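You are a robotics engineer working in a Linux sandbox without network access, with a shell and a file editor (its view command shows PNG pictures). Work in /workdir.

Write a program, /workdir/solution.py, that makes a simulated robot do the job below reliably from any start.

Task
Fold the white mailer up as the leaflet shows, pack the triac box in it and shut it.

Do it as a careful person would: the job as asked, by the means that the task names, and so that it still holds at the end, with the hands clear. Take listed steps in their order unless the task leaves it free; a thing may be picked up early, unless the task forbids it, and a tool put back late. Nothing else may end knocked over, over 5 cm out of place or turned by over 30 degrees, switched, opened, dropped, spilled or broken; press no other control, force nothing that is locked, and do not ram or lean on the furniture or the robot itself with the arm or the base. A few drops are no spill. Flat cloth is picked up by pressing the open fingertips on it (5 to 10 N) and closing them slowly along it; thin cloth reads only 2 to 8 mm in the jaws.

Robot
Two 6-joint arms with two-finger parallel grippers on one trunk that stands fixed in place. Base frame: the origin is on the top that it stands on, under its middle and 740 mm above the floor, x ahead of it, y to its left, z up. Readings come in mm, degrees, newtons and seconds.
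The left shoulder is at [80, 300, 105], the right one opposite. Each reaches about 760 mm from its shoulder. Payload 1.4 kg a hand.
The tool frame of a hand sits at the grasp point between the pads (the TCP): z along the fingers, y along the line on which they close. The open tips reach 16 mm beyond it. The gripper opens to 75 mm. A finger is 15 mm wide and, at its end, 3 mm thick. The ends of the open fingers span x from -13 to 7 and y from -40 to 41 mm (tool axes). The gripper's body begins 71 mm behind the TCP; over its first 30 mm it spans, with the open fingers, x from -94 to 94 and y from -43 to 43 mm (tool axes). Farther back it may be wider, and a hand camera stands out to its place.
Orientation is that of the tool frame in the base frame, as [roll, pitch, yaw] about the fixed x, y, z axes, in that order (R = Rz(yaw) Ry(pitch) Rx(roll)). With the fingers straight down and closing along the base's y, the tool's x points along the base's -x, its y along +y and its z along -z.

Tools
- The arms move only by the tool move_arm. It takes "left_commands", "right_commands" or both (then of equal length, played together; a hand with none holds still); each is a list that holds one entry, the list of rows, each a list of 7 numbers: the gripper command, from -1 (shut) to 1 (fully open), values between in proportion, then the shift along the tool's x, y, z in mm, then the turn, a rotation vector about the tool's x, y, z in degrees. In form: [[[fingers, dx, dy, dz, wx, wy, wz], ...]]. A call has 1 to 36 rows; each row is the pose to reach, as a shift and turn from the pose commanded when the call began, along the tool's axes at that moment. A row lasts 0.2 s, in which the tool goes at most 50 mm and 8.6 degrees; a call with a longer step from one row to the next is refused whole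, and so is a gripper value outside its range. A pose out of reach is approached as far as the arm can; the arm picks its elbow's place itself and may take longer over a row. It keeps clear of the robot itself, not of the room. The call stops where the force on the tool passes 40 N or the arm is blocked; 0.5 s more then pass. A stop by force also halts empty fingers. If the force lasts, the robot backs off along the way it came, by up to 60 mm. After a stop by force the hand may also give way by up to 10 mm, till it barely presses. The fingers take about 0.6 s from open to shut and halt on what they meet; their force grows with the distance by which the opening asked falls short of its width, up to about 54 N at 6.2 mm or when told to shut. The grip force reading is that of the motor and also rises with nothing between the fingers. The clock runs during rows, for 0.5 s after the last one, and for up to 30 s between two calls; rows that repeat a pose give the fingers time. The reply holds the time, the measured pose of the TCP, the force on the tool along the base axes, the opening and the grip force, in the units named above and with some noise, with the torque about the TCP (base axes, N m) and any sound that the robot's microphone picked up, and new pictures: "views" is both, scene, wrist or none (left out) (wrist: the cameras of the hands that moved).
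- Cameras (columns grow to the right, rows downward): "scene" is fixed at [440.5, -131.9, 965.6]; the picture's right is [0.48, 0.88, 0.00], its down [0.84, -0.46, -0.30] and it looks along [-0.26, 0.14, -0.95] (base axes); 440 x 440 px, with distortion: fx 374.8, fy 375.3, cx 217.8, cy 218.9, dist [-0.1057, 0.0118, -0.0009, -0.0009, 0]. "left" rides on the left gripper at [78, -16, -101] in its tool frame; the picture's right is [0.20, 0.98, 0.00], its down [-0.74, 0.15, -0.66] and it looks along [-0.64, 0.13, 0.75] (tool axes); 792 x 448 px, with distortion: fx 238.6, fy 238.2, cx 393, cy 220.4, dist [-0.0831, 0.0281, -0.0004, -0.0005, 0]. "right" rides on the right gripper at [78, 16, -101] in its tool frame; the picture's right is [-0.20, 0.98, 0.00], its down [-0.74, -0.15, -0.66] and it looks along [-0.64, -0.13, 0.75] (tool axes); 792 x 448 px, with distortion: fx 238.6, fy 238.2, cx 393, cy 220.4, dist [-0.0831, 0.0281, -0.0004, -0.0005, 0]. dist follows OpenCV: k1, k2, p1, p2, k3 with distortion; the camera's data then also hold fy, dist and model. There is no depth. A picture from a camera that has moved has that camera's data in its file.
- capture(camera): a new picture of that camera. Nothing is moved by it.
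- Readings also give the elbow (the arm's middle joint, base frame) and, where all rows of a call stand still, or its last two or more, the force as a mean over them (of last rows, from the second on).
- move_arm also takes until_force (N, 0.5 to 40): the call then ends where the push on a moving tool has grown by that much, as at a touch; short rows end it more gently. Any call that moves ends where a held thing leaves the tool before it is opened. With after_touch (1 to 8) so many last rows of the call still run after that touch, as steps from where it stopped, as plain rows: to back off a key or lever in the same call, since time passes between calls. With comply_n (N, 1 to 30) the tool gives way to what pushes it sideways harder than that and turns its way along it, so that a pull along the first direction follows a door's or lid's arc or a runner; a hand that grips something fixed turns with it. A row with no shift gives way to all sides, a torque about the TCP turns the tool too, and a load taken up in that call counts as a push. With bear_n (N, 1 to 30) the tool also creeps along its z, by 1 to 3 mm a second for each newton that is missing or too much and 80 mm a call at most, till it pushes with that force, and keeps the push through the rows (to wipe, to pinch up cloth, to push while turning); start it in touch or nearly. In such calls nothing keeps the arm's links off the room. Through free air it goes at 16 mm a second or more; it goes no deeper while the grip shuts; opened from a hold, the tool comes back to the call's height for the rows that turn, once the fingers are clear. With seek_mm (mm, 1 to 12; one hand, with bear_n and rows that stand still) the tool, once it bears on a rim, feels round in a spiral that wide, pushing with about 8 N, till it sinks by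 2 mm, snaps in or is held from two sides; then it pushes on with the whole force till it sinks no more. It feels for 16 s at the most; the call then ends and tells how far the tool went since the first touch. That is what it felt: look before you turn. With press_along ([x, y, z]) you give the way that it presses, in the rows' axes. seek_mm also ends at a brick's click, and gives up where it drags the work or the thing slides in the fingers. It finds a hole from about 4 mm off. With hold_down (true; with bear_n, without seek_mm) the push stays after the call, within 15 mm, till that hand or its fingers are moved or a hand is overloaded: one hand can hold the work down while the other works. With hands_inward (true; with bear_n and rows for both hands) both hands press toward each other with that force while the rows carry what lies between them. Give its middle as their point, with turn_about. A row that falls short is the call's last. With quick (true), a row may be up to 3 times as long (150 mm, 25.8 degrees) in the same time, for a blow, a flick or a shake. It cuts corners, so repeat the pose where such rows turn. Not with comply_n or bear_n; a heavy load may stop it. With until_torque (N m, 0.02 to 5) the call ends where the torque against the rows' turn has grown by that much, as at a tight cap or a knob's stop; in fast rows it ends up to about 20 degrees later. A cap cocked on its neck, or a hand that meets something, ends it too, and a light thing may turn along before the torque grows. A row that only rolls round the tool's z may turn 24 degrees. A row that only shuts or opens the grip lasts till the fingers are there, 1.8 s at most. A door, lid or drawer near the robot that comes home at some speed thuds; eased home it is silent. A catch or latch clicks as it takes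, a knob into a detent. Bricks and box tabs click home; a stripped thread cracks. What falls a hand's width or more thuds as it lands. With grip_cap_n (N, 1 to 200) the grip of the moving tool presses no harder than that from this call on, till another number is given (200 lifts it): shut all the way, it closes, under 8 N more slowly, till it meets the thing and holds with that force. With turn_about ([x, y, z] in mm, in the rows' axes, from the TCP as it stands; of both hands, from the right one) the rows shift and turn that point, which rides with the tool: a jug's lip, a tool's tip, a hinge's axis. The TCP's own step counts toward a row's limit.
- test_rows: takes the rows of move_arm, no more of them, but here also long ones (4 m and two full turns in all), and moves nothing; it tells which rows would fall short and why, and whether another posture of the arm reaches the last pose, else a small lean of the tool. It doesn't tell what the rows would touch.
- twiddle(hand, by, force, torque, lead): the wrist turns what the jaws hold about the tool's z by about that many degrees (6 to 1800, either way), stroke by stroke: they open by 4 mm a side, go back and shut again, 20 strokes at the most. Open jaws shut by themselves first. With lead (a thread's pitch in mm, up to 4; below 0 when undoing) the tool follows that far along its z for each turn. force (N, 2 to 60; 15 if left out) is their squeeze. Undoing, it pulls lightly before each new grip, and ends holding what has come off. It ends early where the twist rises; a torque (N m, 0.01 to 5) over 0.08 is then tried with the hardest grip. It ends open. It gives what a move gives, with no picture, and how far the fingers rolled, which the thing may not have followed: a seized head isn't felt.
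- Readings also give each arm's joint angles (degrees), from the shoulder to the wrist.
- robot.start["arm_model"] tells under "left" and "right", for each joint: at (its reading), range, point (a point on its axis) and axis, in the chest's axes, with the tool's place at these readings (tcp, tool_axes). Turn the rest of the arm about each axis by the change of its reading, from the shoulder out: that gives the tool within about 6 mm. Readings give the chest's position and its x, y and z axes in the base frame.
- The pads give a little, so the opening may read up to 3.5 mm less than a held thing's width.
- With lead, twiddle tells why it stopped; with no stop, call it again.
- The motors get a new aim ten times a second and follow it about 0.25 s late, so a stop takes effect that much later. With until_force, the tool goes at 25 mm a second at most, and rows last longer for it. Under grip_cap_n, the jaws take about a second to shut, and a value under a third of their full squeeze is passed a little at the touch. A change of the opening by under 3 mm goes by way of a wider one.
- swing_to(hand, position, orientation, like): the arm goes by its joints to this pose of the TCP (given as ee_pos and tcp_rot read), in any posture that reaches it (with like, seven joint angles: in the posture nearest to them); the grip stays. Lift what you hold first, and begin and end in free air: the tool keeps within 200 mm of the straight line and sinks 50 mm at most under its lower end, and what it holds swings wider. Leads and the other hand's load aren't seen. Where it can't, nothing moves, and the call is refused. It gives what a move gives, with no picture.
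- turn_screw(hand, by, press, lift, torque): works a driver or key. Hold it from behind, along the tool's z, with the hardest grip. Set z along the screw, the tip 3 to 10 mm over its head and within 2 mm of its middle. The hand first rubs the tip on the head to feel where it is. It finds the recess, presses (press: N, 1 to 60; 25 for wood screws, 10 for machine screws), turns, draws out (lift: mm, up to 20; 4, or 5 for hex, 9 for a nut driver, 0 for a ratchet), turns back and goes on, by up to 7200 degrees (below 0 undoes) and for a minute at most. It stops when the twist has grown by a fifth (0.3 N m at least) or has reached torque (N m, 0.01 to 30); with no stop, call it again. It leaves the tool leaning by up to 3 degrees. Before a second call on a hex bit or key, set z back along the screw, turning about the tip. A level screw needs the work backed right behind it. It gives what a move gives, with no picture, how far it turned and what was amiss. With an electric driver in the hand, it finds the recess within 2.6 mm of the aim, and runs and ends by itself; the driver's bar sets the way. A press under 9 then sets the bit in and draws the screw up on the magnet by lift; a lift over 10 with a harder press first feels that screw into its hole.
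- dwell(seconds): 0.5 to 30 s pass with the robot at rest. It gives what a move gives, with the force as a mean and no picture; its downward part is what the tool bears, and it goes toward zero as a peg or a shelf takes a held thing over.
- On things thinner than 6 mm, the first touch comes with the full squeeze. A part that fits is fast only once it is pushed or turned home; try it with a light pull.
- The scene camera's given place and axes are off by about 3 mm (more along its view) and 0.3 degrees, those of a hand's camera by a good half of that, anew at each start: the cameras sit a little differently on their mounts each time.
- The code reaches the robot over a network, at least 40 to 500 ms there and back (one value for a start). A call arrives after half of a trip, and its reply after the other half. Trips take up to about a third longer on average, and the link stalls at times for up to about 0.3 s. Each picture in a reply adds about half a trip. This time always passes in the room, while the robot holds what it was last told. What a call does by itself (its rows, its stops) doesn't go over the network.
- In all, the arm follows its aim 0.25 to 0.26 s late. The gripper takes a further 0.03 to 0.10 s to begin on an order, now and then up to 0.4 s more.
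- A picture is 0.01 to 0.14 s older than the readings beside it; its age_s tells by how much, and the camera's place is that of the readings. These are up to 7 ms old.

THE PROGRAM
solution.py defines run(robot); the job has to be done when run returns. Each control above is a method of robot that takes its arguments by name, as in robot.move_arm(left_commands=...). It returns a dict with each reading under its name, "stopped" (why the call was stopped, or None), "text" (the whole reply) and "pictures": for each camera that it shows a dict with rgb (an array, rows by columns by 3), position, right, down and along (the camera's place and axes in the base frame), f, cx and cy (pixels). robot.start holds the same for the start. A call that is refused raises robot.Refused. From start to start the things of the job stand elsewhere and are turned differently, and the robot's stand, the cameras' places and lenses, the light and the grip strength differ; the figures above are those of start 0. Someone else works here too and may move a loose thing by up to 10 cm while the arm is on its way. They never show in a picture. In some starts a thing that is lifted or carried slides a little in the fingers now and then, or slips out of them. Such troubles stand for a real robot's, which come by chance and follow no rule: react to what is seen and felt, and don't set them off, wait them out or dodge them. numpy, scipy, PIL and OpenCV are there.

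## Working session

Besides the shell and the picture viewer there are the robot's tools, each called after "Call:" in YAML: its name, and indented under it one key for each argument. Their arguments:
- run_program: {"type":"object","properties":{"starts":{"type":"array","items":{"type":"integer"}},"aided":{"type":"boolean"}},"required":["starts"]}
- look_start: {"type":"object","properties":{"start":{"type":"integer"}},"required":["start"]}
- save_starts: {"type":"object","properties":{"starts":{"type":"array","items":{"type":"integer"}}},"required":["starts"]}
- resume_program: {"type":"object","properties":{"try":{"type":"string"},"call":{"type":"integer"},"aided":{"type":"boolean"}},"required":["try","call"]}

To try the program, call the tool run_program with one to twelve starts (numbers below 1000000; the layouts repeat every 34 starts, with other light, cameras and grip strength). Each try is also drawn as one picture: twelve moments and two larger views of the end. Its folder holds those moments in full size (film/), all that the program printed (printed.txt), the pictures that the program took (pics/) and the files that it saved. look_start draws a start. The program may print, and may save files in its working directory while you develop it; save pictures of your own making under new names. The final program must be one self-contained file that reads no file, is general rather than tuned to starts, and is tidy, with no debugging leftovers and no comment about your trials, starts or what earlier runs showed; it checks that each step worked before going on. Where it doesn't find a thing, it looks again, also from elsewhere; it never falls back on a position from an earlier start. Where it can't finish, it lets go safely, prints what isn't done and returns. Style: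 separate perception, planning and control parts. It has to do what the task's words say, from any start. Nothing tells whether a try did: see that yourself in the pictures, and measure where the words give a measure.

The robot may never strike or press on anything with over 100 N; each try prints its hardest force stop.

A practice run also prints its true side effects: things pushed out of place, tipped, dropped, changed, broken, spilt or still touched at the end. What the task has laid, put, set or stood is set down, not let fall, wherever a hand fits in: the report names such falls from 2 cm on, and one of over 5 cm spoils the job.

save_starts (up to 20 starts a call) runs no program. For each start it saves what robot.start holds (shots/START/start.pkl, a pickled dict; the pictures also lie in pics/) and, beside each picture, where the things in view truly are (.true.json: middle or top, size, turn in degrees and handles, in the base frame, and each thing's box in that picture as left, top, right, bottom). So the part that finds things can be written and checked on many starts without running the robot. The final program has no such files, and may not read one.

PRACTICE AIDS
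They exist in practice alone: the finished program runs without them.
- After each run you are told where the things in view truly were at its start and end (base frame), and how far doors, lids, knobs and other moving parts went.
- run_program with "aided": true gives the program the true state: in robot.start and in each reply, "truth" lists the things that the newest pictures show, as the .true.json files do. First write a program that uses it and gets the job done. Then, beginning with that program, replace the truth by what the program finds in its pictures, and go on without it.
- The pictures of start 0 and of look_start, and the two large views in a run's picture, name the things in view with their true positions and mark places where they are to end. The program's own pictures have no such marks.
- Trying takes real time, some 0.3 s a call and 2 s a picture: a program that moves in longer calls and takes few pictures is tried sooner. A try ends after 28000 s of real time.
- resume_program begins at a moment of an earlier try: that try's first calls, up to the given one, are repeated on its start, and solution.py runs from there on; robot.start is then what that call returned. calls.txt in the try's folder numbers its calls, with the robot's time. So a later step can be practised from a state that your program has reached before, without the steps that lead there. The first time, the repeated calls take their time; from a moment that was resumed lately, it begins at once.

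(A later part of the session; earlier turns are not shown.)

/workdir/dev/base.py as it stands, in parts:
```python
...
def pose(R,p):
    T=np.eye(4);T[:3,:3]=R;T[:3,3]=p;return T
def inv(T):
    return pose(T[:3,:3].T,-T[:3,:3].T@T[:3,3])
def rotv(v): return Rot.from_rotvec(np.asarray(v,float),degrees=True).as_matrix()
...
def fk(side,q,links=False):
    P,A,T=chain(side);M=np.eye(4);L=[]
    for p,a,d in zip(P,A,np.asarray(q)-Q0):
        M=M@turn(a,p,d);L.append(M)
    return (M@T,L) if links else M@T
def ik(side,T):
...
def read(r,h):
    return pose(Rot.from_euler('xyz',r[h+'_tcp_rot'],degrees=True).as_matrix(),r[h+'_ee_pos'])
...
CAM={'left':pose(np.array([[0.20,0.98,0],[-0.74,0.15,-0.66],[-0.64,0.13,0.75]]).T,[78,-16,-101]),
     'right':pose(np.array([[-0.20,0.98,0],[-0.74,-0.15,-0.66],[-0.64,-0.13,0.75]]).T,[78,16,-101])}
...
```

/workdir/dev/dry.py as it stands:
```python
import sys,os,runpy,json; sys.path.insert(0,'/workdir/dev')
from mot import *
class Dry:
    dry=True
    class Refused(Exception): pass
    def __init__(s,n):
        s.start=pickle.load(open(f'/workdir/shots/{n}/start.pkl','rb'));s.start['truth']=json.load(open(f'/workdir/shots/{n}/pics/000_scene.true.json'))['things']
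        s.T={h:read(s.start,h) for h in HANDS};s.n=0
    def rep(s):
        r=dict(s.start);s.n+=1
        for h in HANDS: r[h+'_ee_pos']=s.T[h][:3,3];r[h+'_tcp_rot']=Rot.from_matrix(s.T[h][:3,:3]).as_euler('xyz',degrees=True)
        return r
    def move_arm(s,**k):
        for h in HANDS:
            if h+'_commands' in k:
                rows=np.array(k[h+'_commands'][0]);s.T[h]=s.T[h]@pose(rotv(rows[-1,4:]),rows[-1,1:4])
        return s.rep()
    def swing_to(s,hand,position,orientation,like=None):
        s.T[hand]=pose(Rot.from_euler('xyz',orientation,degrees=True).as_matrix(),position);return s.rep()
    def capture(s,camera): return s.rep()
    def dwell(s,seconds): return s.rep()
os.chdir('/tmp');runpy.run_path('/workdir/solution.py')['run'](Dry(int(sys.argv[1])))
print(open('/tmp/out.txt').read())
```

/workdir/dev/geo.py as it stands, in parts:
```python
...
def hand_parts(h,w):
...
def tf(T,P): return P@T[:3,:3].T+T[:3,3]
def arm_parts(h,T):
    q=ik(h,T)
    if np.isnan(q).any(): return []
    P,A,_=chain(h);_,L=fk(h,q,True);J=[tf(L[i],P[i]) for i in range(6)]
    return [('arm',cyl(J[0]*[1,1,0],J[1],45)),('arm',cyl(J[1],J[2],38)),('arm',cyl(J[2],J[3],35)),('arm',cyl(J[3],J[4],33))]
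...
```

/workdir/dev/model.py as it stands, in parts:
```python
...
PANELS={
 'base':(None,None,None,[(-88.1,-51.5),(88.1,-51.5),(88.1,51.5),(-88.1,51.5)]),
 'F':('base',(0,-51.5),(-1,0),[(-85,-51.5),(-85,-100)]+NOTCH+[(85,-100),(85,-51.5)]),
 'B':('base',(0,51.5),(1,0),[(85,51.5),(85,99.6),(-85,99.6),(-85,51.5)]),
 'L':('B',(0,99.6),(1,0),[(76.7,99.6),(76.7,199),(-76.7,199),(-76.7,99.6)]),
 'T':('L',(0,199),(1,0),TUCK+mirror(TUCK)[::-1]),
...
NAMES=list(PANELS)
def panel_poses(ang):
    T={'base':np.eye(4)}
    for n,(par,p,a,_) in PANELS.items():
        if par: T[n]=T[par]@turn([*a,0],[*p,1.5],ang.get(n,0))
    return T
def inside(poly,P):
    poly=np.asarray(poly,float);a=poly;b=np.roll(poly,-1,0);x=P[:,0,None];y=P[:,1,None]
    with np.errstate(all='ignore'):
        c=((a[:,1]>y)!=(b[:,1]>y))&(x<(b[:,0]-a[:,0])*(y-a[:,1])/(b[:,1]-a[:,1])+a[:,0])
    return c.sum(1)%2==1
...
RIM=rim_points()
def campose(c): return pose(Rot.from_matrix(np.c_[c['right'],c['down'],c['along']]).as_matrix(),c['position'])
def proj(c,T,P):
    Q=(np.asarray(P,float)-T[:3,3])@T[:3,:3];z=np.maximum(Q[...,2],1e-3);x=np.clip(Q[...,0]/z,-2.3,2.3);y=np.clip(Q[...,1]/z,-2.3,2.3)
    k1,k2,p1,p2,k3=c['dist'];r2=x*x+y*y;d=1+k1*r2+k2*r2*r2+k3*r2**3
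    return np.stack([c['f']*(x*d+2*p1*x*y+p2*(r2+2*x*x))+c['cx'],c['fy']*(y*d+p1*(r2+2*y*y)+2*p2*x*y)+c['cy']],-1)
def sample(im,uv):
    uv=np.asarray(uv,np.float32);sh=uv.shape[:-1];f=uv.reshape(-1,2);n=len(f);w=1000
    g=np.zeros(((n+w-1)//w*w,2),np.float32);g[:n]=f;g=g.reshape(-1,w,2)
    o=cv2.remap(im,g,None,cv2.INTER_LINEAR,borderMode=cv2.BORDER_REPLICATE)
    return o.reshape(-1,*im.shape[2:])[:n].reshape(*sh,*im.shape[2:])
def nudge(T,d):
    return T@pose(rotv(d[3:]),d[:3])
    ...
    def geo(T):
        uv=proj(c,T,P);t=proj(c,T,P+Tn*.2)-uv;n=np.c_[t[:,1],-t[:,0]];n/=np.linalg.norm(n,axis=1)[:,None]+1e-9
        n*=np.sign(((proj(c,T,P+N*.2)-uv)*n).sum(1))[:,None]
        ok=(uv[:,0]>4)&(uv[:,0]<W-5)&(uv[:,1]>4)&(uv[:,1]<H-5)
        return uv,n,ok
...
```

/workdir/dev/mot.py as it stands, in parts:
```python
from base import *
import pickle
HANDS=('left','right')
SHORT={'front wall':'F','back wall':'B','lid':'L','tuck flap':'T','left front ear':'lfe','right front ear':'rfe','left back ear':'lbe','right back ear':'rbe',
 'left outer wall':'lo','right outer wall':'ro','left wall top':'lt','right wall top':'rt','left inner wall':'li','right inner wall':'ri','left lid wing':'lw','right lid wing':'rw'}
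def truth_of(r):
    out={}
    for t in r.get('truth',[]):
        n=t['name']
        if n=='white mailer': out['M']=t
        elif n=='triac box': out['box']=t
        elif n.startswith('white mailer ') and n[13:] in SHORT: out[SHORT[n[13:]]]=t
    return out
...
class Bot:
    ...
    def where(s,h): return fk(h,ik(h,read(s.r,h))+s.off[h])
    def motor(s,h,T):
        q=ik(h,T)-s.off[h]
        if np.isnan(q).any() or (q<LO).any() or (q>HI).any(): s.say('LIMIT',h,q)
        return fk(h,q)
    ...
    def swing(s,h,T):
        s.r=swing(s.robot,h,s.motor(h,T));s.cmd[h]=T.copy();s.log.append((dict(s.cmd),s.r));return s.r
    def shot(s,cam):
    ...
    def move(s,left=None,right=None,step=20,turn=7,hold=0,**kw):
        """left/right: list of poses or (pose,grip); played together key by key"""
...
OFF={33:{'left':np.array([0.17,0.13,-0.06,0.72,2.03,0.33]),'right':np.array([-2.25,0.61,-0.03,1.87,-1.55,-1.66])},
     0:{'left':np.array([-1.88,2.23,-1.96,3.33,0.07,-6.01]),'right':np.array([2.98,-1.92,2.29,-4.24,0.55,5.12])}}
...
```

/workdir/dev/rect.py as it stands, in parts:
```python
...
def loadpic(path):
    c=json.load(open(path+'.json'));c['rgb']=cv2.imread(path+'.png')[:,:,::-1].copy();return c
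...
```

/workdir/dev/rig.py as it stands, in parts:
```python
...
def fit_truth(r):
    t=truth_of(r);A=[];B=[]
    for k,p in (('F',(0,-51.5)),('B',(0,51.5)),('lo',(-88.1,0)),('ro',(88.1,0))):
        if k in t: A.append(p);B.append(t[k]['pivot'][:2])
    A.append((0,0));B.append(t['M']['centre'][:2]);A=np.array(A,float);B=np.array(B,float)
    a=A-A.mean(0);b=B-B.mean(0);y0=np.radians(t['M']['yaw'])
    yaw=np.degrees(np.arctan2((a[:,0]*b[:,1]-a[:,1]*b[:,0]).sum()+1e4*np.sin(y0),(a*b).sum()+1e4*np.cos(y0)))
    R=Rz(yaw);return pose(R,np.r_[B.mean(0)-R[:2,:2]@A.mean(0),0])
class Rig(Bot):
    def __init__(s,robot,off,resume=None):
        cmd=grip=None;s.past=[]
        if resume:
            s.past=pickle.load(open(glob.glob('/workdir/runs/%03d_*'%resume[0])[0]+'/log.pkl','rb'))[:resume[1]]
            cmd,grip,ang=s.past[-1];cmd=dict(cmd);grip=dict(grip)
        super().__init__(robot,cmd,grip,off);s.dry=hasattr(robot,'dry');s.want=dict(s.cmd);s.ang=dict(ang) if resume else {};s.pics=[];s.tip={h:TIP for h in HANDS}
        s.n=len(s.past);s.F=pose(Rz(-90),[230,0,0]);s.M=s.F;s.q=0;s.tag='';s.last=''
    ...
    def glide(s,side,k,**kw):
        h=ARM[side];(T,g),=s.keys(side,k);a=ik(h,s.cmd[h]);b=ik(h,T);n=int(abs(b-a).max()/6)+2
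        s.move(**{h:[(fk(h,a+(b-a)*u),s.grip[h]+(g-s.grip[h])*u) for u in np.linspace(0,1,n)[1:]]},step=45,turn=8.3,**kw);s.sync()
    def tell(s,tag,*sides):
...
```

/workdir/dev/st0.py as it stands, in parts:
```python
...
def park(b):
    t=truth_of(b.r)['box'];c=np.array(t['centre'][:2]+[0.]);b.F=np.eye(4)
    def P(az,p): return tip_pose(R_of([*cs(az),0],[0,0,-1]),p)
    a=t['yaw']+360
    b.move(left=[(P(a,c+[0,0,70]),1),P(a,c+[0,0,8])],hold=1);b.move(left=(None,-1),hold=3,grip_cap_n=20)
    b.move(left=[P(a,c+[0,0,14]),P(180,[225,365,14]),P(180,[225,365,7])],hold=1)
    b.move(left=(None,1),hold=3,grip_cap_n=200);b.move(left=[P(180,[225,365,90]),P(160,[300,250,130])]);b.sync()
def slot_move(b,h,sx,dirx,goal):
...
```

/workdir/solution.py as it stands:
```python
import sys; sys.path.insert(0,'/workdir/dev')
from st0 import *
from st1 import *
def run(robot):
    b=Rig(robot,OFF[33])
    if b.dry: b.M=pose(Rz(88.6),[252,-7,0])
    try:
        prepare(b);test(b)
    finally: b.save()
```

View /workdir/v/a.png

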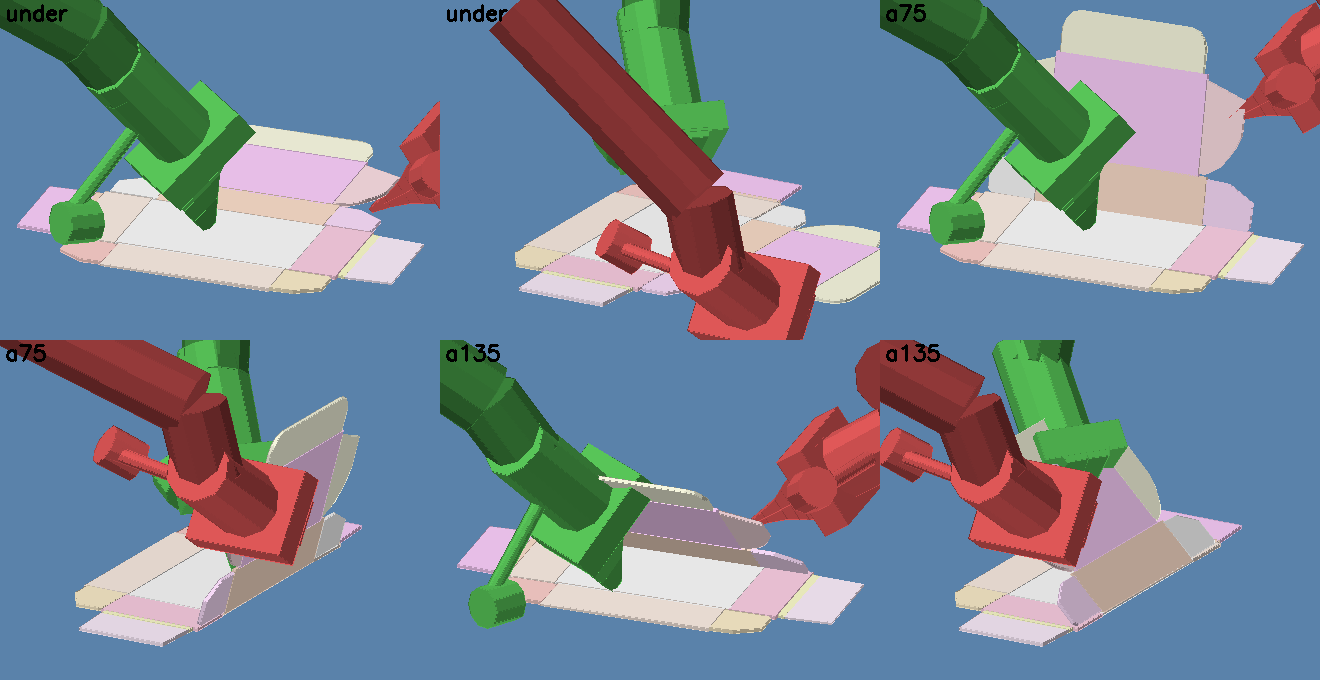

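```bash
cd /workdir; python3 - <<'E'
s=open('dev/mot.py').read()
s=s.replace("""        s.r=swing(s.robot,h,s.motor(h,T));s.cmd[h]=T.copy();s.log.append((dict(s.cmd),s.r));return s.r""",
"""        a=ik(h,s.cmd[h]);b=ik(h,T);n=int(abs(b-a).max()/6)+2
        return s.move(**{h:[fk(h,a+(b-a)*u) for u in np.linspace(0,1,n)[1:]]},step=45,turn=8.3)""")
open('dev/mot.py','w').write(s)
s=open('dev/st0.py').read()
s=s.replace("P(160,[300,250,130])","P(180,[300,340,130])")
open('dev/st0.py','w').write(s)
E
python3 dev/dry.py 33 2>&1| cut -c1-150 | head -3
```

```text
M [252, -7, 2] y89.0 t0 |
   ready [-5  0  4] l.tip[base+0]
   down [244   0   1] l.tip[base+0] r.tip[T+1]
```

Call:
run_program:
  starts: [33]
  aided: true

```text
start 33: the program ran to its end; ended at 120 s after 53 calls; force stops 0; side effects: mailer is still touched; picture: runs/016_start33/film.png
truly, at the start (base frame, mm): white mailer middle [252.0, -7.0, 2.0], turned 89.0 degrees; triac box middle [228.0, 252.0, 14.0], turned -118.0 degrees; white mailer inside top [248.0, -7.0, 3.0], turned 89.0 degrees; white mailer right inner wall middle [256.0, 159.0, 2.0], turned to 0.0 degrees (shut 90.0, open 0.0); white mailer left inner wall middle [248.0, -174.0, 2.0], turned to 0.0 degrees (shut 90.0, open 0.0); white mailer left front ear middle [324.0, -116.0, 2.0], turned to -0.0 degrees (shut 90.0, open 0.0); white mailer right front ear middle [329.0, 98.0, 2.0], turned to -0.0 degrees (shut 90.0, open 0.0); white mailer left wall top middle [249.0, -147.0, 2.0], turned to -0.0 degrees (shut 90.0, open 0.0); white mailer right wall top middle [256.0, 132.0, 2.0], turned to 0.0 degrees (shut 90.0, open 0.0); white mailer left outer wall middle [249.0, -120.0, 2.0], turned to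 -0.0 degrees (shut 90.0, open 0.0); white mailer right outer wall middle [255.0, 105.0, 2.0], turned to -0.0 degrees (shut 90.0, open 0.0); white mailer left back ear middle [175.0, -112.0, 2.0], turned to 0.0 degrees (shut 90.0, open 0.0); white mailer right back ear middle [181.0, 102.0, 2.0], turned to 0.0 degrees (shut 90.0, open 0.0); white mailer front wall middle [327.0, -9.0, 2.0], turned to 0.0 degrees (shut 90.0, open 0.0); white mailer right lid wing middle [104.0, 91.0, 2.0], turned to 0.0 degrees (shut 90.0, open 0.0); white mailer left lid wing middle [99.0, -98.0, 2.0], turned to 0.0 degrees (shut 90.0, open 0.0)
truly, at the end (base frame, mm): white mailer middle [253.0, -22.0, 2.0], turned 93.0 degrees; triac box middle [230.0, 360.0, 14.0], turned -180.0 degrees; white mailer inside top [249.0, -22.0, 3.0], turned 93.0 degrees; white mailer right outer wall middle [246.0, 90.0, 2.0], turned to 0.1 degrees (shut 90.0, open 0.0); white mailer right wall top middle [245.0, 118.0, 2.0], turned to 0.0 degrees (shut 90.0, open 0.0); white mailer left inner wall middle [263.0, -188.0, 2.0], turned to 0.1 degrees (shut 90.0, open 0.0); white mailer right back ear middle [173.0, 81.0, 2.0], turned to 0.1 degrees (shut 90.0, open 0.0); white mailer left wall top middle [261.0, -161.0, 2.0], turned to -0.1 degrees (shut 90.0, open 0.0); white mailer right front ear middle [321.0, 89.0, 2.0], turned to 0.0 degrees (shut 90.0, open 0.0); white mailer right inner wall middle [243.0, 144.0, 2.0], turned to 0.0 degrees (shut 90.0, open 0.0); white mailer left outer wall middle [259.0, -134.0, 2.0], turned to 0.0 degrees (shut 90.0, open 0.0); white mailer back wall middle [177.0, -26.0, 2.0], turned to 0.1 degrees (shut 90.0, open 0.0); white mailer front wall middle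 [328.0, -18.0, 2.0], turned to 0.0 degrees (shut 90.0, open 0.0); white mailer left back ear middle [185.0, -133.0, 2.0], turned to 0.0 degrees (shut 90.0, open 0.0); white mailer left front ear middle [333.0, -124.0, 2.0], turned to 0.0 degrees (shut 90.0, open 0.0); white mailer right lid wing middle [97.0, 63.0, 2.0], turned to 0.1 degrees (shut 90.0, open 0.0)
truly, parts that move: white mailer right inner wall turns from 90 (shut) to 0 (open) degrees: 0 at the start, 0 to 0 on the way, 0 at the end; white mailer left inner wall turns from 90 (shut) to 0 (open) degrees: 0 at the start, 0 to 0.1 on the way, 0.1 at the end; white mailer left front ear turns from 90 (shut) to 0 (open) degrees: -0 at the start, -0 to -0 on the way, 0 at the end; white mailer right front ear turns from 90 (shut) to 0 (open) degrees: -0 at the start, -0 to -0 on the way, 0 at the end; white mailer left wall top turns from 90 (shut) to 0 (open) degrees: -0 at the start, -0.1 to -0 on the way, -0.1 at the end; white mailer right wall top turns from 90 (shut) to 0 (open) degrees: 0 at the start, 0 to 0 on the way, 0 at the end; white mailer left outer wall turns from 90 (shut) to 0 (open) degrees: -0 at the start, -0 to -0 on the way, 0 at the end; white mailer right outer wall turns from 90 (shut) to 0 (open) degrees: -0 at the start, -0 to 0.1 on the way, 0.1 at the end
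```

```bash
cd /workdir; ./o
```

```text
00:20:06
M [253, -22, 2] y93.0 t0 |
   ready [-5  0  4] l.tip[base+0]
   down [244   0   1] l.tip[base+0] r.tip[T+1]
   down [242   0   1] l.tip[base+0] r.tip[T-1]
   in [241   0   8] l.tip[base+0]
   down [244   0   1] l.tip[base+0] r.tip[T+2]
   down [242   0   1] l.tip[base+0] r.tip[T-1]
   in [241   0   8] l.tip[base+0]
   off [248   0   1] l.tip[base+0] r.fing-table 7 r.body-table 5
   down [244   0   1] l.tip[base+0] r.fing-table 7 r.body-table 5 r.tip[T+2]
   down [242   0   1] l.tip[base+0] r.fing-table 7 r.body-table 5 r.tip[T-1]
   in [241   0   8] l.tip[base+0]
   down [244   0   1] l.tip[base+0] r.tip[T+2]
   down [242   0   1] l.tip[base+0] r.tip[T-1]
   in [241   0   8] l.tip[base+0]
```

```bash
cd /workdir; sed -i "s/s.dry=hasattr(robot,'dry')/s.dry=type(robot).__name__=='Dry'/" dev/rig.py; cat dev/rect.py | head -12; cat dev/calib2.py; cat > /tmp/z.py <<'E'
import sys; sys.path.insert(0,'/workdir/dev')
from model import *
from rect import loadpic
ims=[]
for f,w in (('014_start33/pics/003_right',75),('014_start33/pics/008_right',75),('013_start33/pics/012_right',0),('013_start33/pics/022_right',0)):
    c=loadpic('/workdir/runs/'+f+'.png');im=c['rgb'][:,:,::-1];im=(255*(im/255.)**.7).astype('uint8')
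    for sg in ((1,-1) if w else (1,)):
        P=np.array([[x,sg*w/2,16] for x in (6.5,0,-7)]);uv=proj(c,CAM['right'],P);o=(uv[1]-[25,30]).astype(int)
        z=cv2.resize(im[o[1]:o[1]+60,o[0]:o[0]+50],None,fx=8,fy=8,interpolation=cv2.INTER_CUBIC)
        for p,col in zip(uv,((0,0,255),(0,255,0),(255,255,0))): cv2.circle(z,tuple(((p-o+.5)*8).astype(int)),3,col,-1)
        ims.append(z[::-1,::-1])
cv2.imwrite('/workdir/v/a.png',np.vstack([np.hstack(ims[:3]),np.hstack(ims[3:])]))
E
python3 /tmp/z.py
```

```text
import sys,json; sys.path.insert(0,'/workdir/dev')
from mot import *
def loadpic(path):
    c=json.load(open(path+'.json'));c['rgb']=cv2.imread(path+'.png')[:,:,::-1].copy();return c
def campose(c): return pose(Rot.from_matrix(np.c_[c['right'],c['down'],c['along']]).as_matrix(),c['position'])
def proj(c,T,P):
    """T camera pose in frame of P"""
    Q=(np.asarray(P,float)-T[:3,3])@T[:3,:3];z=np.maximum(Q[...,2],1e-3);x=Q[...,0]/z;y=Q[...,1]/z
    k1,k2,p1,p2,k3=c['dist'];r2=x*x+y*y;d=1+k1*r2+k2*r2*r2+k3*r2**3
    return np.stack([c['f']*(x*d+2*p1*x*y+p2*(r2+2*x*x))+c['cx'],c['fy']*(y*d+p1*(r2+2*y*y)+2*p2*x*y)+c['cy']],-1)
def rectify(c,T,x0,x1,y0,y1,s,z=3):
    X,Y=np.meshgrid(np.arange(x0,x1,1/s),np.arange(y1,y0,-1/s))
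import sys; sys.path.insert(0,'/workdir/dev')
from mot import *
from model import *
from scipy.optimize import least_squares
np.set_printoptions(precision=2)
out=pickle.load(open('/workdir/dev/calib1.pkl','rb'))
MASS=[(1,1.47,[80,0,240]),(2,0.98,[200,0,420]),(3,0.47,[385,0,440]),(4,0.40,[410,0,429]),(5,0.7,[480,0,425])]
def grav(h,q):
    P,A,_=chain(h);T,L=fk(h,q,True);tau=np.zeros(6);s=1 if h=='left' else -1
    for k,m,c in MASS:
        c=L[k][:3,:3]@(np.array(c)+[0,300*s,0])+L[k][:3,3]
        for i in range(k+1):
            a=L[i][:3,:3]@A[i];p=L[i][:3,:3]@P[i]+L[i][:3,3];tau[i]+=a@np.cross(c-p,[0,0,-9.81*m])/1000
    return tau
if __name__=='__main__':
 for d,(M,L) in out.items():
  for hand in HANDS:
    D=[]
    for h,r,c,T,ok,res in L:
        if h!=hand or ok.sum()<105: continue
        T,ok,res,uv=fit_flat(c,T,False)
        q=ik(h,read(r,h));D.append((q,inv(read(r,h))@campose(c),M@T,grav(h,q)))
    pickle.dump(D,open(f'/workdir/dev/cal_{d}_{hand}.pkl','wb'))
    for mode in ('off','off+sag','off+sag+bl'):
        def f(x):
            R=[]
            for q,C,T,g in D:
                dq=x[:6].copy()
                if 'sag' in mode: dq+=x[12:18]*g
                if 'bl' in mode: dq+=x[18:24]*np.tanh(g/0.05)
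                Tp=fk(hand,q+dq)@nudge(C,x[6:12])
                a=Tp@inv(C);b=T@inv(C)
                R.append(np.r_[a[:3,3]-b[:3,3],3*Rot.from_matrix(a[:3,:3]@b[:3,:3].T).as_rotvec(degrees=True)])
            return np.r_[np.ravel(R),x[:6]*.05,x[6:9]*.3,x[9:12]*2,x[12:]*.1]
        s=least_squares(f,np.zeros(24),loss='soft_l1');R=f(s.x)[:len(D)*6].reshape(-1,6)
        print(d,hand,mode,len(D),'rms',np.sqrt((R**2).mean(0))/[1,1,1,3,3,3]);print('    ',s.x[:6],s.x[6:12],s.x[12:18] if 'sag' in mode else '',s.x[18:] if 'bl' in mode else '')Traceback (most recent call last):
  File "/tmp/z.py", line 6, in <module>
    c=loadpic('/workdir/runs/'+f+'.png');im=c['rgb'][:,:,::-1];im=(255*(im/255.)**.7).astype('uint8')
  File "/workdir/dev/rect.py", line 4, in loadpic
    c=json.load(open(path+'.json'));c['rgb']=cv2.imread(path+'.png')[:,:,::-1].copy();return c
                ~~~~^^^^^^^^^^^^^^
FileNotFoundError: [Errno 2] No such file or directory: '/workdir/runs/014_start33/pics/003_right.png.json'
```

View /workdir/v/a.png

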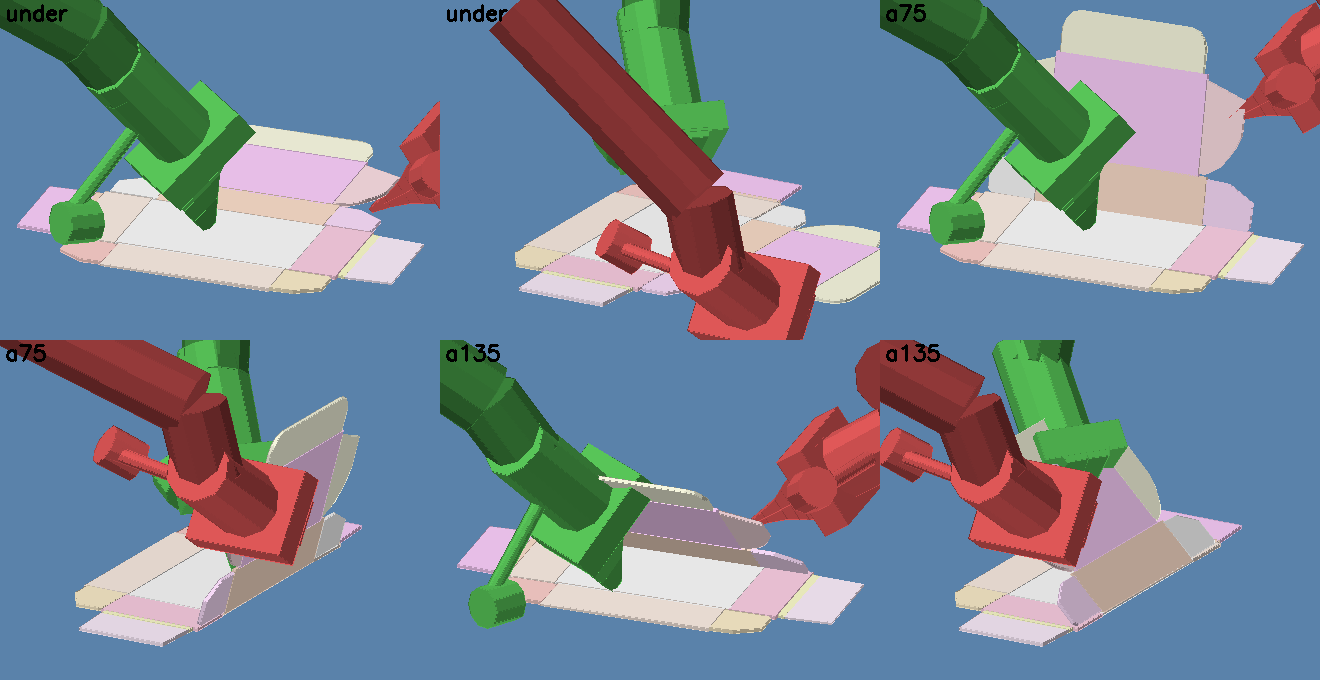

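```bash
cd /workdir; rm v/a.png; python3 - <<'E'
s=open('/tmp/z.py').read()
s=s.replace("+f+'.png')","+f)").replace("CAM['right']","C").replace("ims=[]","ims=[]\nimport pickle\nst=pickle.load(open('/workdir/shots/33/start.pkl','rb'));C=inv(read(st,'right'))@campose(st['pictures']['right']);print(C[:3,3])")
open('/tmp/z.py','w').write(s)
E
python3 /tmp/z.py; python3 dev/calib2.py 2>&1 | grep -A1 'start33.*off+sag '
```

```text
[  77.6   16.1 -101. ]
008_start33 left off+sag 17 rms [0.79 0.55 0.83 0.24 0.16 0.16]
     [0.19 0.38 0.68 0.82 2.06 0.37] [ 0.94 -1.28  1.14  0.07  0.14  0.05] [ 0.   -0.04 -0.18  0.7   0.54 -2.74] 
--
008_start33 right off+sag 15 rms [1.44 1.51 0.83 0.62 0.36 0.24]
     [-2.18  1.16  2.19  1.96 -1.54 -1.58] [ 1.14 -2.89  2.5  -0.26 -0.11 -0.18] [-0.   -0.09 -0.49  1.5  -0.64 -7.02] 
```

View /workdir/v/a.png

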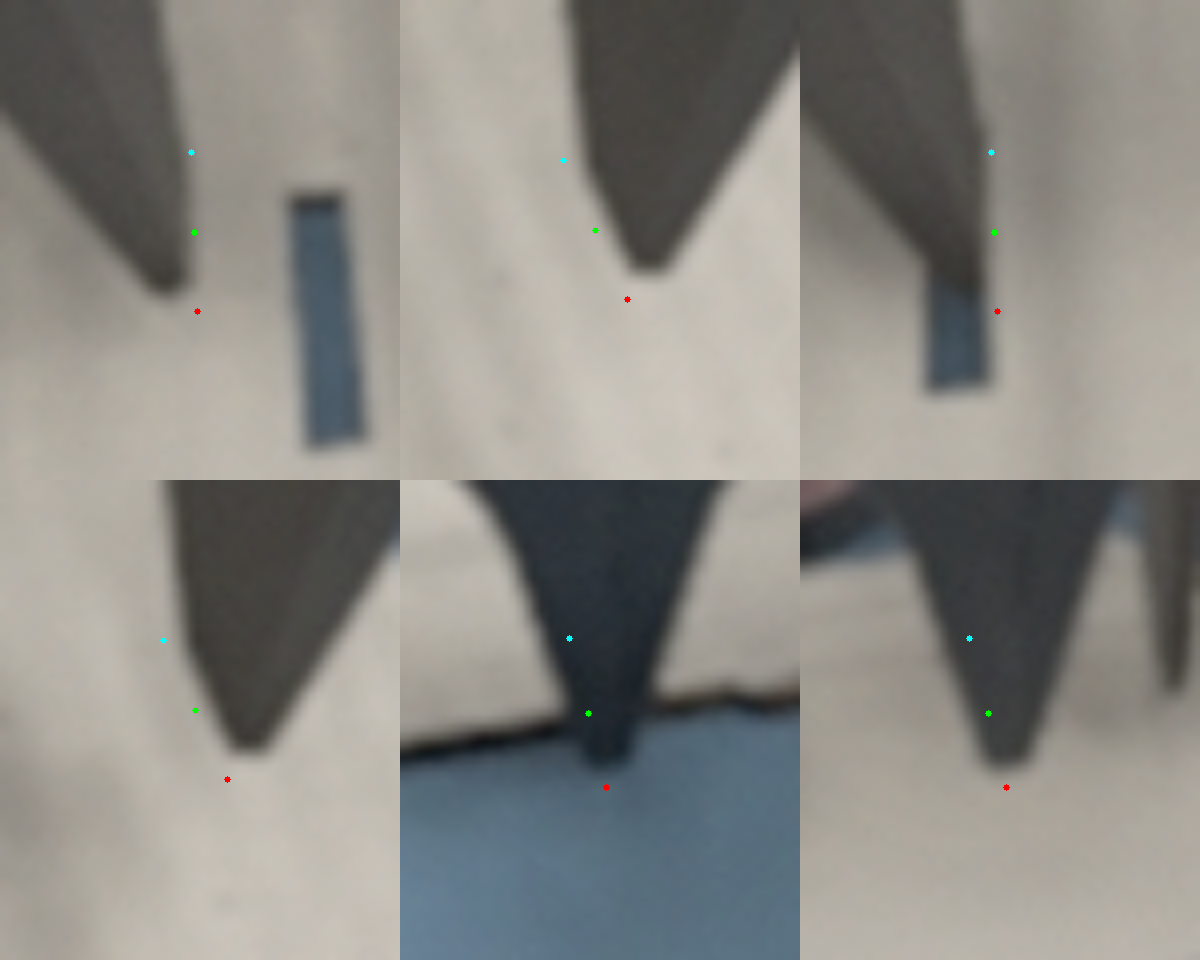

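```bash
cd /workdir; cat > dev/track.py <<'E'
from base import *
from model import PANELS,NAMES,panel_poses,inside,RIM,proj,sample,nudge,campose
import geo
from geo import tf
POLY={n:np.array(PANELS[n][3],float) for n in NAMES}
IDX=RIM[:,0].astype(int);CUT=RIM[:,7]<2
def subtree(n): return [n]+[k for c in NAMES if PANELS[c][0]==n for k in subtree(c)]
def hull_mask(c,Tc,parts,grow):
    m=np.zeros(c['rgb'].shape[:2],np.uint8)
    for P in parts:
        z=(P-Tc[:3,3])@Tc[:3,2]
        if z.max()<20: continue
        i,j=np.triu_indices(len(P),1);u=np.linspace(0,1,5)[:,None,None];Q=(P[i]*u+P[j]*(1-u)).reshape(-1,3);Q=Q[(Q-Tc[:3,3])@Tc[:3,2]>15]
        cv2.fillConvexPoly(m,cv2.convexHull(proj(c,Tc,Q).astype(np.int32)),1)
    return cv2.dilate(m,np.ones((2*grow+1,)*2,np.uint8))
def robot_mask(c,Tc,Ts,ws,own):
    parts=list(geo.POST)
    for h,T in Ts.items():
        parts+=[tf(T,P) for n,P in geo.hand_parts(h,round(ws[h]))[0] if not (h==own and n=='cam')]
        parts+=[P for n,P in geo.arm_parts(h,T)]
    return hull_mask(c,Tc,parts,3)
def first_hit(PP,eye,P,skip=None):
    """fraction of the way from the eye to P at which the card is first met"""
    best=np.full(len(P),np.inf)
    for k,n in enumerate(NAMES):
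        I=inv(PP[n]);e=tf(I,eye);d=tf(I,P)-e;face=3. if e[2]>1.5 else 0.
        with np.errstate(all='ignore'): t=(face-e[2])/d[:,2]
        q=e[:2]+t[:,None]*d[:,:2];lo,hi=POLY[n].min(0),POLY[n].max(0)
        m=(t>0)&(t<best)&(q>lo).all(1)&(q<hi).all(1)
        if skip is not None: m&=skip!=k
        m[m]=inside(POLY[n],q[m]);best[m]=t[m]
    return best
class View:
    def __init__(s,c,Tc,mask):
        s.c=c;s.Tc=Tc;s.mask=mask;s.lg=np.log(c['rgb'][...,0].astype(np.float32)+25);s.G={}
    def grad(s,sig):
        if sig not in s.G:
            g=cv2.GaussianBlur(s.lg,(0,0),sig);s.G[sig]=np.dstack([cv2.Sobel(g,cv2.CV_32F,1,0),cv2.Sobel(g,cv2.CV_32F,0,1)])*np.hypot(sig,1)/8
        return s.G[sig]
    def edges(s,T,ang,panels=None):
        """T: camera in the mailer frame -> visible outline samples (panel index, local point), pixels, outward normals"""
        PP=panel_poses(ang);A=np.array([PP[n] for n in NAMES]);sel=np.ones(len(RIM),bool) if panels is None else np.isin(IDX,[NAMES.index(n) for n in panels])
        S=RIM[sel];k=IDX[sel];R=A[k,:3,:3];eye=T[:3,3];z0=np.zeros(len(S))
        e=np.einsum('nji,nj->ni',R,eye-A[k,:3,3]);up=e[:,2]>1.5
        L=np.c_[S[:,1:3],3.*up];P=np.einsum('nij,nj->ni',R,L)+A[k,:3,3]
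        N=np.einsum('nij,nj->ni',R,np.c_[S[:,5:7],z0]);Tn=np.einsum('nij,nj->ni',R,np.c_[S[:,3:5],z0])
        uv=proj(s.c,T,P);t=proj(s.c,T,P+.2*Tn)-uv;ln=np.linalg.norm(t,axis=1)+1e-9;n=np.c_[t[:,1],-t[:,0]]/ln[:,None]
        out=((proj(s.c,T,P+N)-uv)*n).sum(1);n*=np.sign(out)[:,None]
        rim=((proj(s.c,T,P+R[:,:,2]*np.where(up,-3,3)[:,None])-uv)*n).sum(1)
        H,W=s.mask.shape;ok=(uv>4).all(1)&(uv<[W-5,H-5]).all(1)&((P-eye)@T[:3,2]>25)&(abs(out)>.12*ln/.2)
        ok[ok]=s.mask[uv[ok,1].astype(int),uv[ok,0].astype(int)]==0
        i=np.where(ok)[0];dist=np.linalg.norm(P[i]-eye,axis=1)
        seen=first_hit(PP,eye,P[i]-1.5*N[i],k[i])>1-1/dist
        side=np.cross(Tn[i],P[i]-eye);side*=(np.sign((side*N[i]).sum(1))/np.linalg.norm(side,axis=1))[:,None]
        free=np.isinf(first_hit(PP,eye,P[i]+side*(2+dist*.01)[:,None]))
        i=i[seen&(free|(CUT[sel][i]&(rim[i]>.8)))]
        return k[i],L[i],uv[i],n[i],np.minimum(ln[i]/.2*4/3,1)
    def score(s,T,ang,sig=1.5,panels=None):
        k,L,uv,n,w=s.edges(T,ang,panels)
        return float((w*(np.clip(-(sample(s.grad(sig),uv)*n).sum(1),-.02,.12)-.025)).sum()) if len(k) else 0.
def points(k,L,ang):
    PP=panel_poses(ang);A=np.array([PP[n] for n in NAMES]);return np.einsum('nij,nj->ni',A[k,:3,:3],L)+A[k,:3,3]
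def planar(x): return pose(rotv([0,0,x[2]]),[x[0],x[1],0])
def slide(v,M,ang,reach,swing,sig,step):
    T=inv(M)@v.Tc;k,L,uv,n,w=v.edges(T,ang);P=points(k,L,ang);G=v.grad(sig);best=(-1e9,M)
    if len(P)<10: return M
    g=np.arange(-reach,reach+.01,step);D=np.array([[a,b,0] for a in g for b in g])
    for a in np.arange(-swing,swing+.01,step/2):
        uv=proj(v.c,T,P@rotv([0,0,a]).T+D[:,None]);sc=(w*np.clip(-(sample(G,uv)*n).sum(2),-.02,.12)).sum(1)
        if sc.max()>best[0]: best=(sc.max(),M@planar([*D[sc.argmax(),:2],a]))
    return best[1]
def refine(v,M,ang,free=(),cam_sd=(1.5,.4),move_sd=(10,5),rads=(6,4,3,2,2),ang_sd=6):
    free=list(free);x=np.zeros(9+len(free));sd=np.r_[move_sd[0],move_sd[0],move_sd[1],[cam_sd[0]]*3,[cam_sd[1]]*3,[ang_sd]*len(free)]
    def state(x): return inv(M@planar(x))@nudge(v.Tc,x[3:9]),{**ang,**{n:ang.get(n,0)+d for n,d in zip(free,x[9:])}}
    for rad in rads:
        k,L,uv,n,w0=v.edges(*state(x))
        if len(k)<10: return dict(M=M,T=inv(M)@v.Tc,ang=ang,good=0,n=len(k),sd={},k=k,uv=uv,ok=np.zeros(len(k),bool),cov=np.diag(sd**2))
        off=np.arange(-rad-1.5,rad+1.51,.5);pr=sample(v.lg,uv[:,None]+off[:,None]*n[:,None]);pr=np.exp(pr);g=(pr[:,:-4]-pr[:,4:])/pr.max(1,keepdims=True);o=off[2:-2]
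        j=np.clip((g*np.exp(-.5*(o/rad/1.2)**2)).argmax(1),1,len(o)-2);i=np.arange(len(j));a,b,d=g[i,j-1],g[i,j],g[i,j+1]
        e=o[j]+.25*np.clip((a-d)/np.minimum(a-2*b+d,-1e-6),-2,2);ok=(b>.07)&(abs(e)<rad)
        def f(x):
            T,A=state(x);return (proj(v.c,T,points(k,L,A))*n).sum(1)
        tgt=(uv*n).sum(1)+e;f0=f(x);J=np.stack([(f(x+.01*u)-f0)/.01 for u in np.eye(len(x))],1);dx=np.zeros(len(x))
        for it in range(4):
            r=tgt-f0-J@dx;w=ok*w0/(1+(r/(rad*.3))**2)**2*.5
            H=J.T@(J*w[:,None])+np.diag(sd**-2.);dx=np.linalg.solve(H,J.T@(w*(tgt-f0))-x/sd**2)
        x=x+dx
    T,A=state(x);ok&=abs(r)<1.2;C=np.linalg.inv(H)
    return dict(M=M@planar(x),T=T,ang=A,good=int(ok.sum()),n=len(k),sd=dict(zip(free,np.sqrt(np.diag(C))[9:])),k=k,uv=uv,ok=ok,cov=C,cam=x[3:9])
def sweep(v,T,ang,name,lo,hi,st=2,panels=None):
    A=np.arange(lo,hi+.1,st);sc=np.array([v.score(T,{**ang,name:a},1.5,panels or [name]) for a in A]);return A[sc.argmax()],sc.max()
def overlay(v,fit,flip=True):
    im=v.c['rgb'][:,:,::-1].copy();im[v.mask>0]=im[v.mask>0]*.7+[0,0,50]
    for p,o in zip(fit['uv'],fit['ok']): cv2.circle(im,tuple((p*8).astype(int)),6,(0,255,0) if o else (0,0,255),-1,cv2.LINE_AA,3)
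    return im[::-1,::-1].copy() if flip else im
E
cat > /tmp/t.py <<'E'
import sys,time; sys.path.insert(0,'/workdir/dev')
from rig import *
from track import *
ims=[]
log=pickle.load(open('/workdir/runs/012_start33/log.pkl','rb'))+pickle.load(open('/workdir/runs/014_start33/log.pkl','rb'))[:3]+pickle.load(open('/workdir/runs/013_start33/log.pkl','rb'))[15:19]
for cmd,r in log:
    for h,c in (r.get('pictures') or {}).items():
        if h=='scene' or len(ims)>3: continue
        Ts={k:fk(k,ik(k,read(r,k))+OFF[33][k]) for k in HANDS};Tc=Ts[h]@inv(read(r,h))@campose(c)
        t=time.time();v=View(c,Tc,robot_mask(c,Tc,Ts,{k:r[k+'_grip_width'] for k in HANDS},h));M=fit_truth(r);ang={k:t['now'] for k,t in truth_of(r).items() if 'now' in t}
        t1=time.time();M2=slide(v,M,ang,12,3,2,2);f=refine(v,M2,ang,['F'],cam_sd=(3,1))
        print(h,f['good'],f['n'],(inv(M)@f['M'])[:2,3],f['cam'],ang.get('F'),f['ang']['F'],f['sd'],t1-t,time.time()-t1)
        ims.append(overlay(v,f))
cv2.imwrite('/workdir/v/a.png',np.vstack([np.hstack(ims[:2]),np.hstack(ims[2:4])]))
E
rm -f v/a.png; python3 /tmp/t.py
```

```text
left 129 151 [1.  3.1] [ 0.  -0.4  0.3  0.1  0.2  0.4] 0.0 -0.018848303320550038 {'F': np.float64(0.6574990855698359)} 0.20621776580810547 0.18472027778625488
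right 131 189 [-4.5  2.6] [-0.2  1.1 -1.  -1.4 -0.2 -0.5] 92.3 91.97568886184729 {'F': np.float64(1.9234575485764134)} 0.024288415908813477 0.20708870887756348
left 233 333 [0.5 2.5] [ 0.3 -2.2  0.4 -0.3 -0.   0.1] 77.4 77.53777595179184 {'F': np.float64(0.9711582390346254)} 0.015607118606567383 0.23637914657592773
right 115 126 [-4.1  4.2] [ 0.1 -0.4  0.5  0.1  0.  -0. ] 0.0 -2.012924201021819 {'F': np.float64(0.861570436616027)} 0.06926631927490234 0.14879131317138672
```

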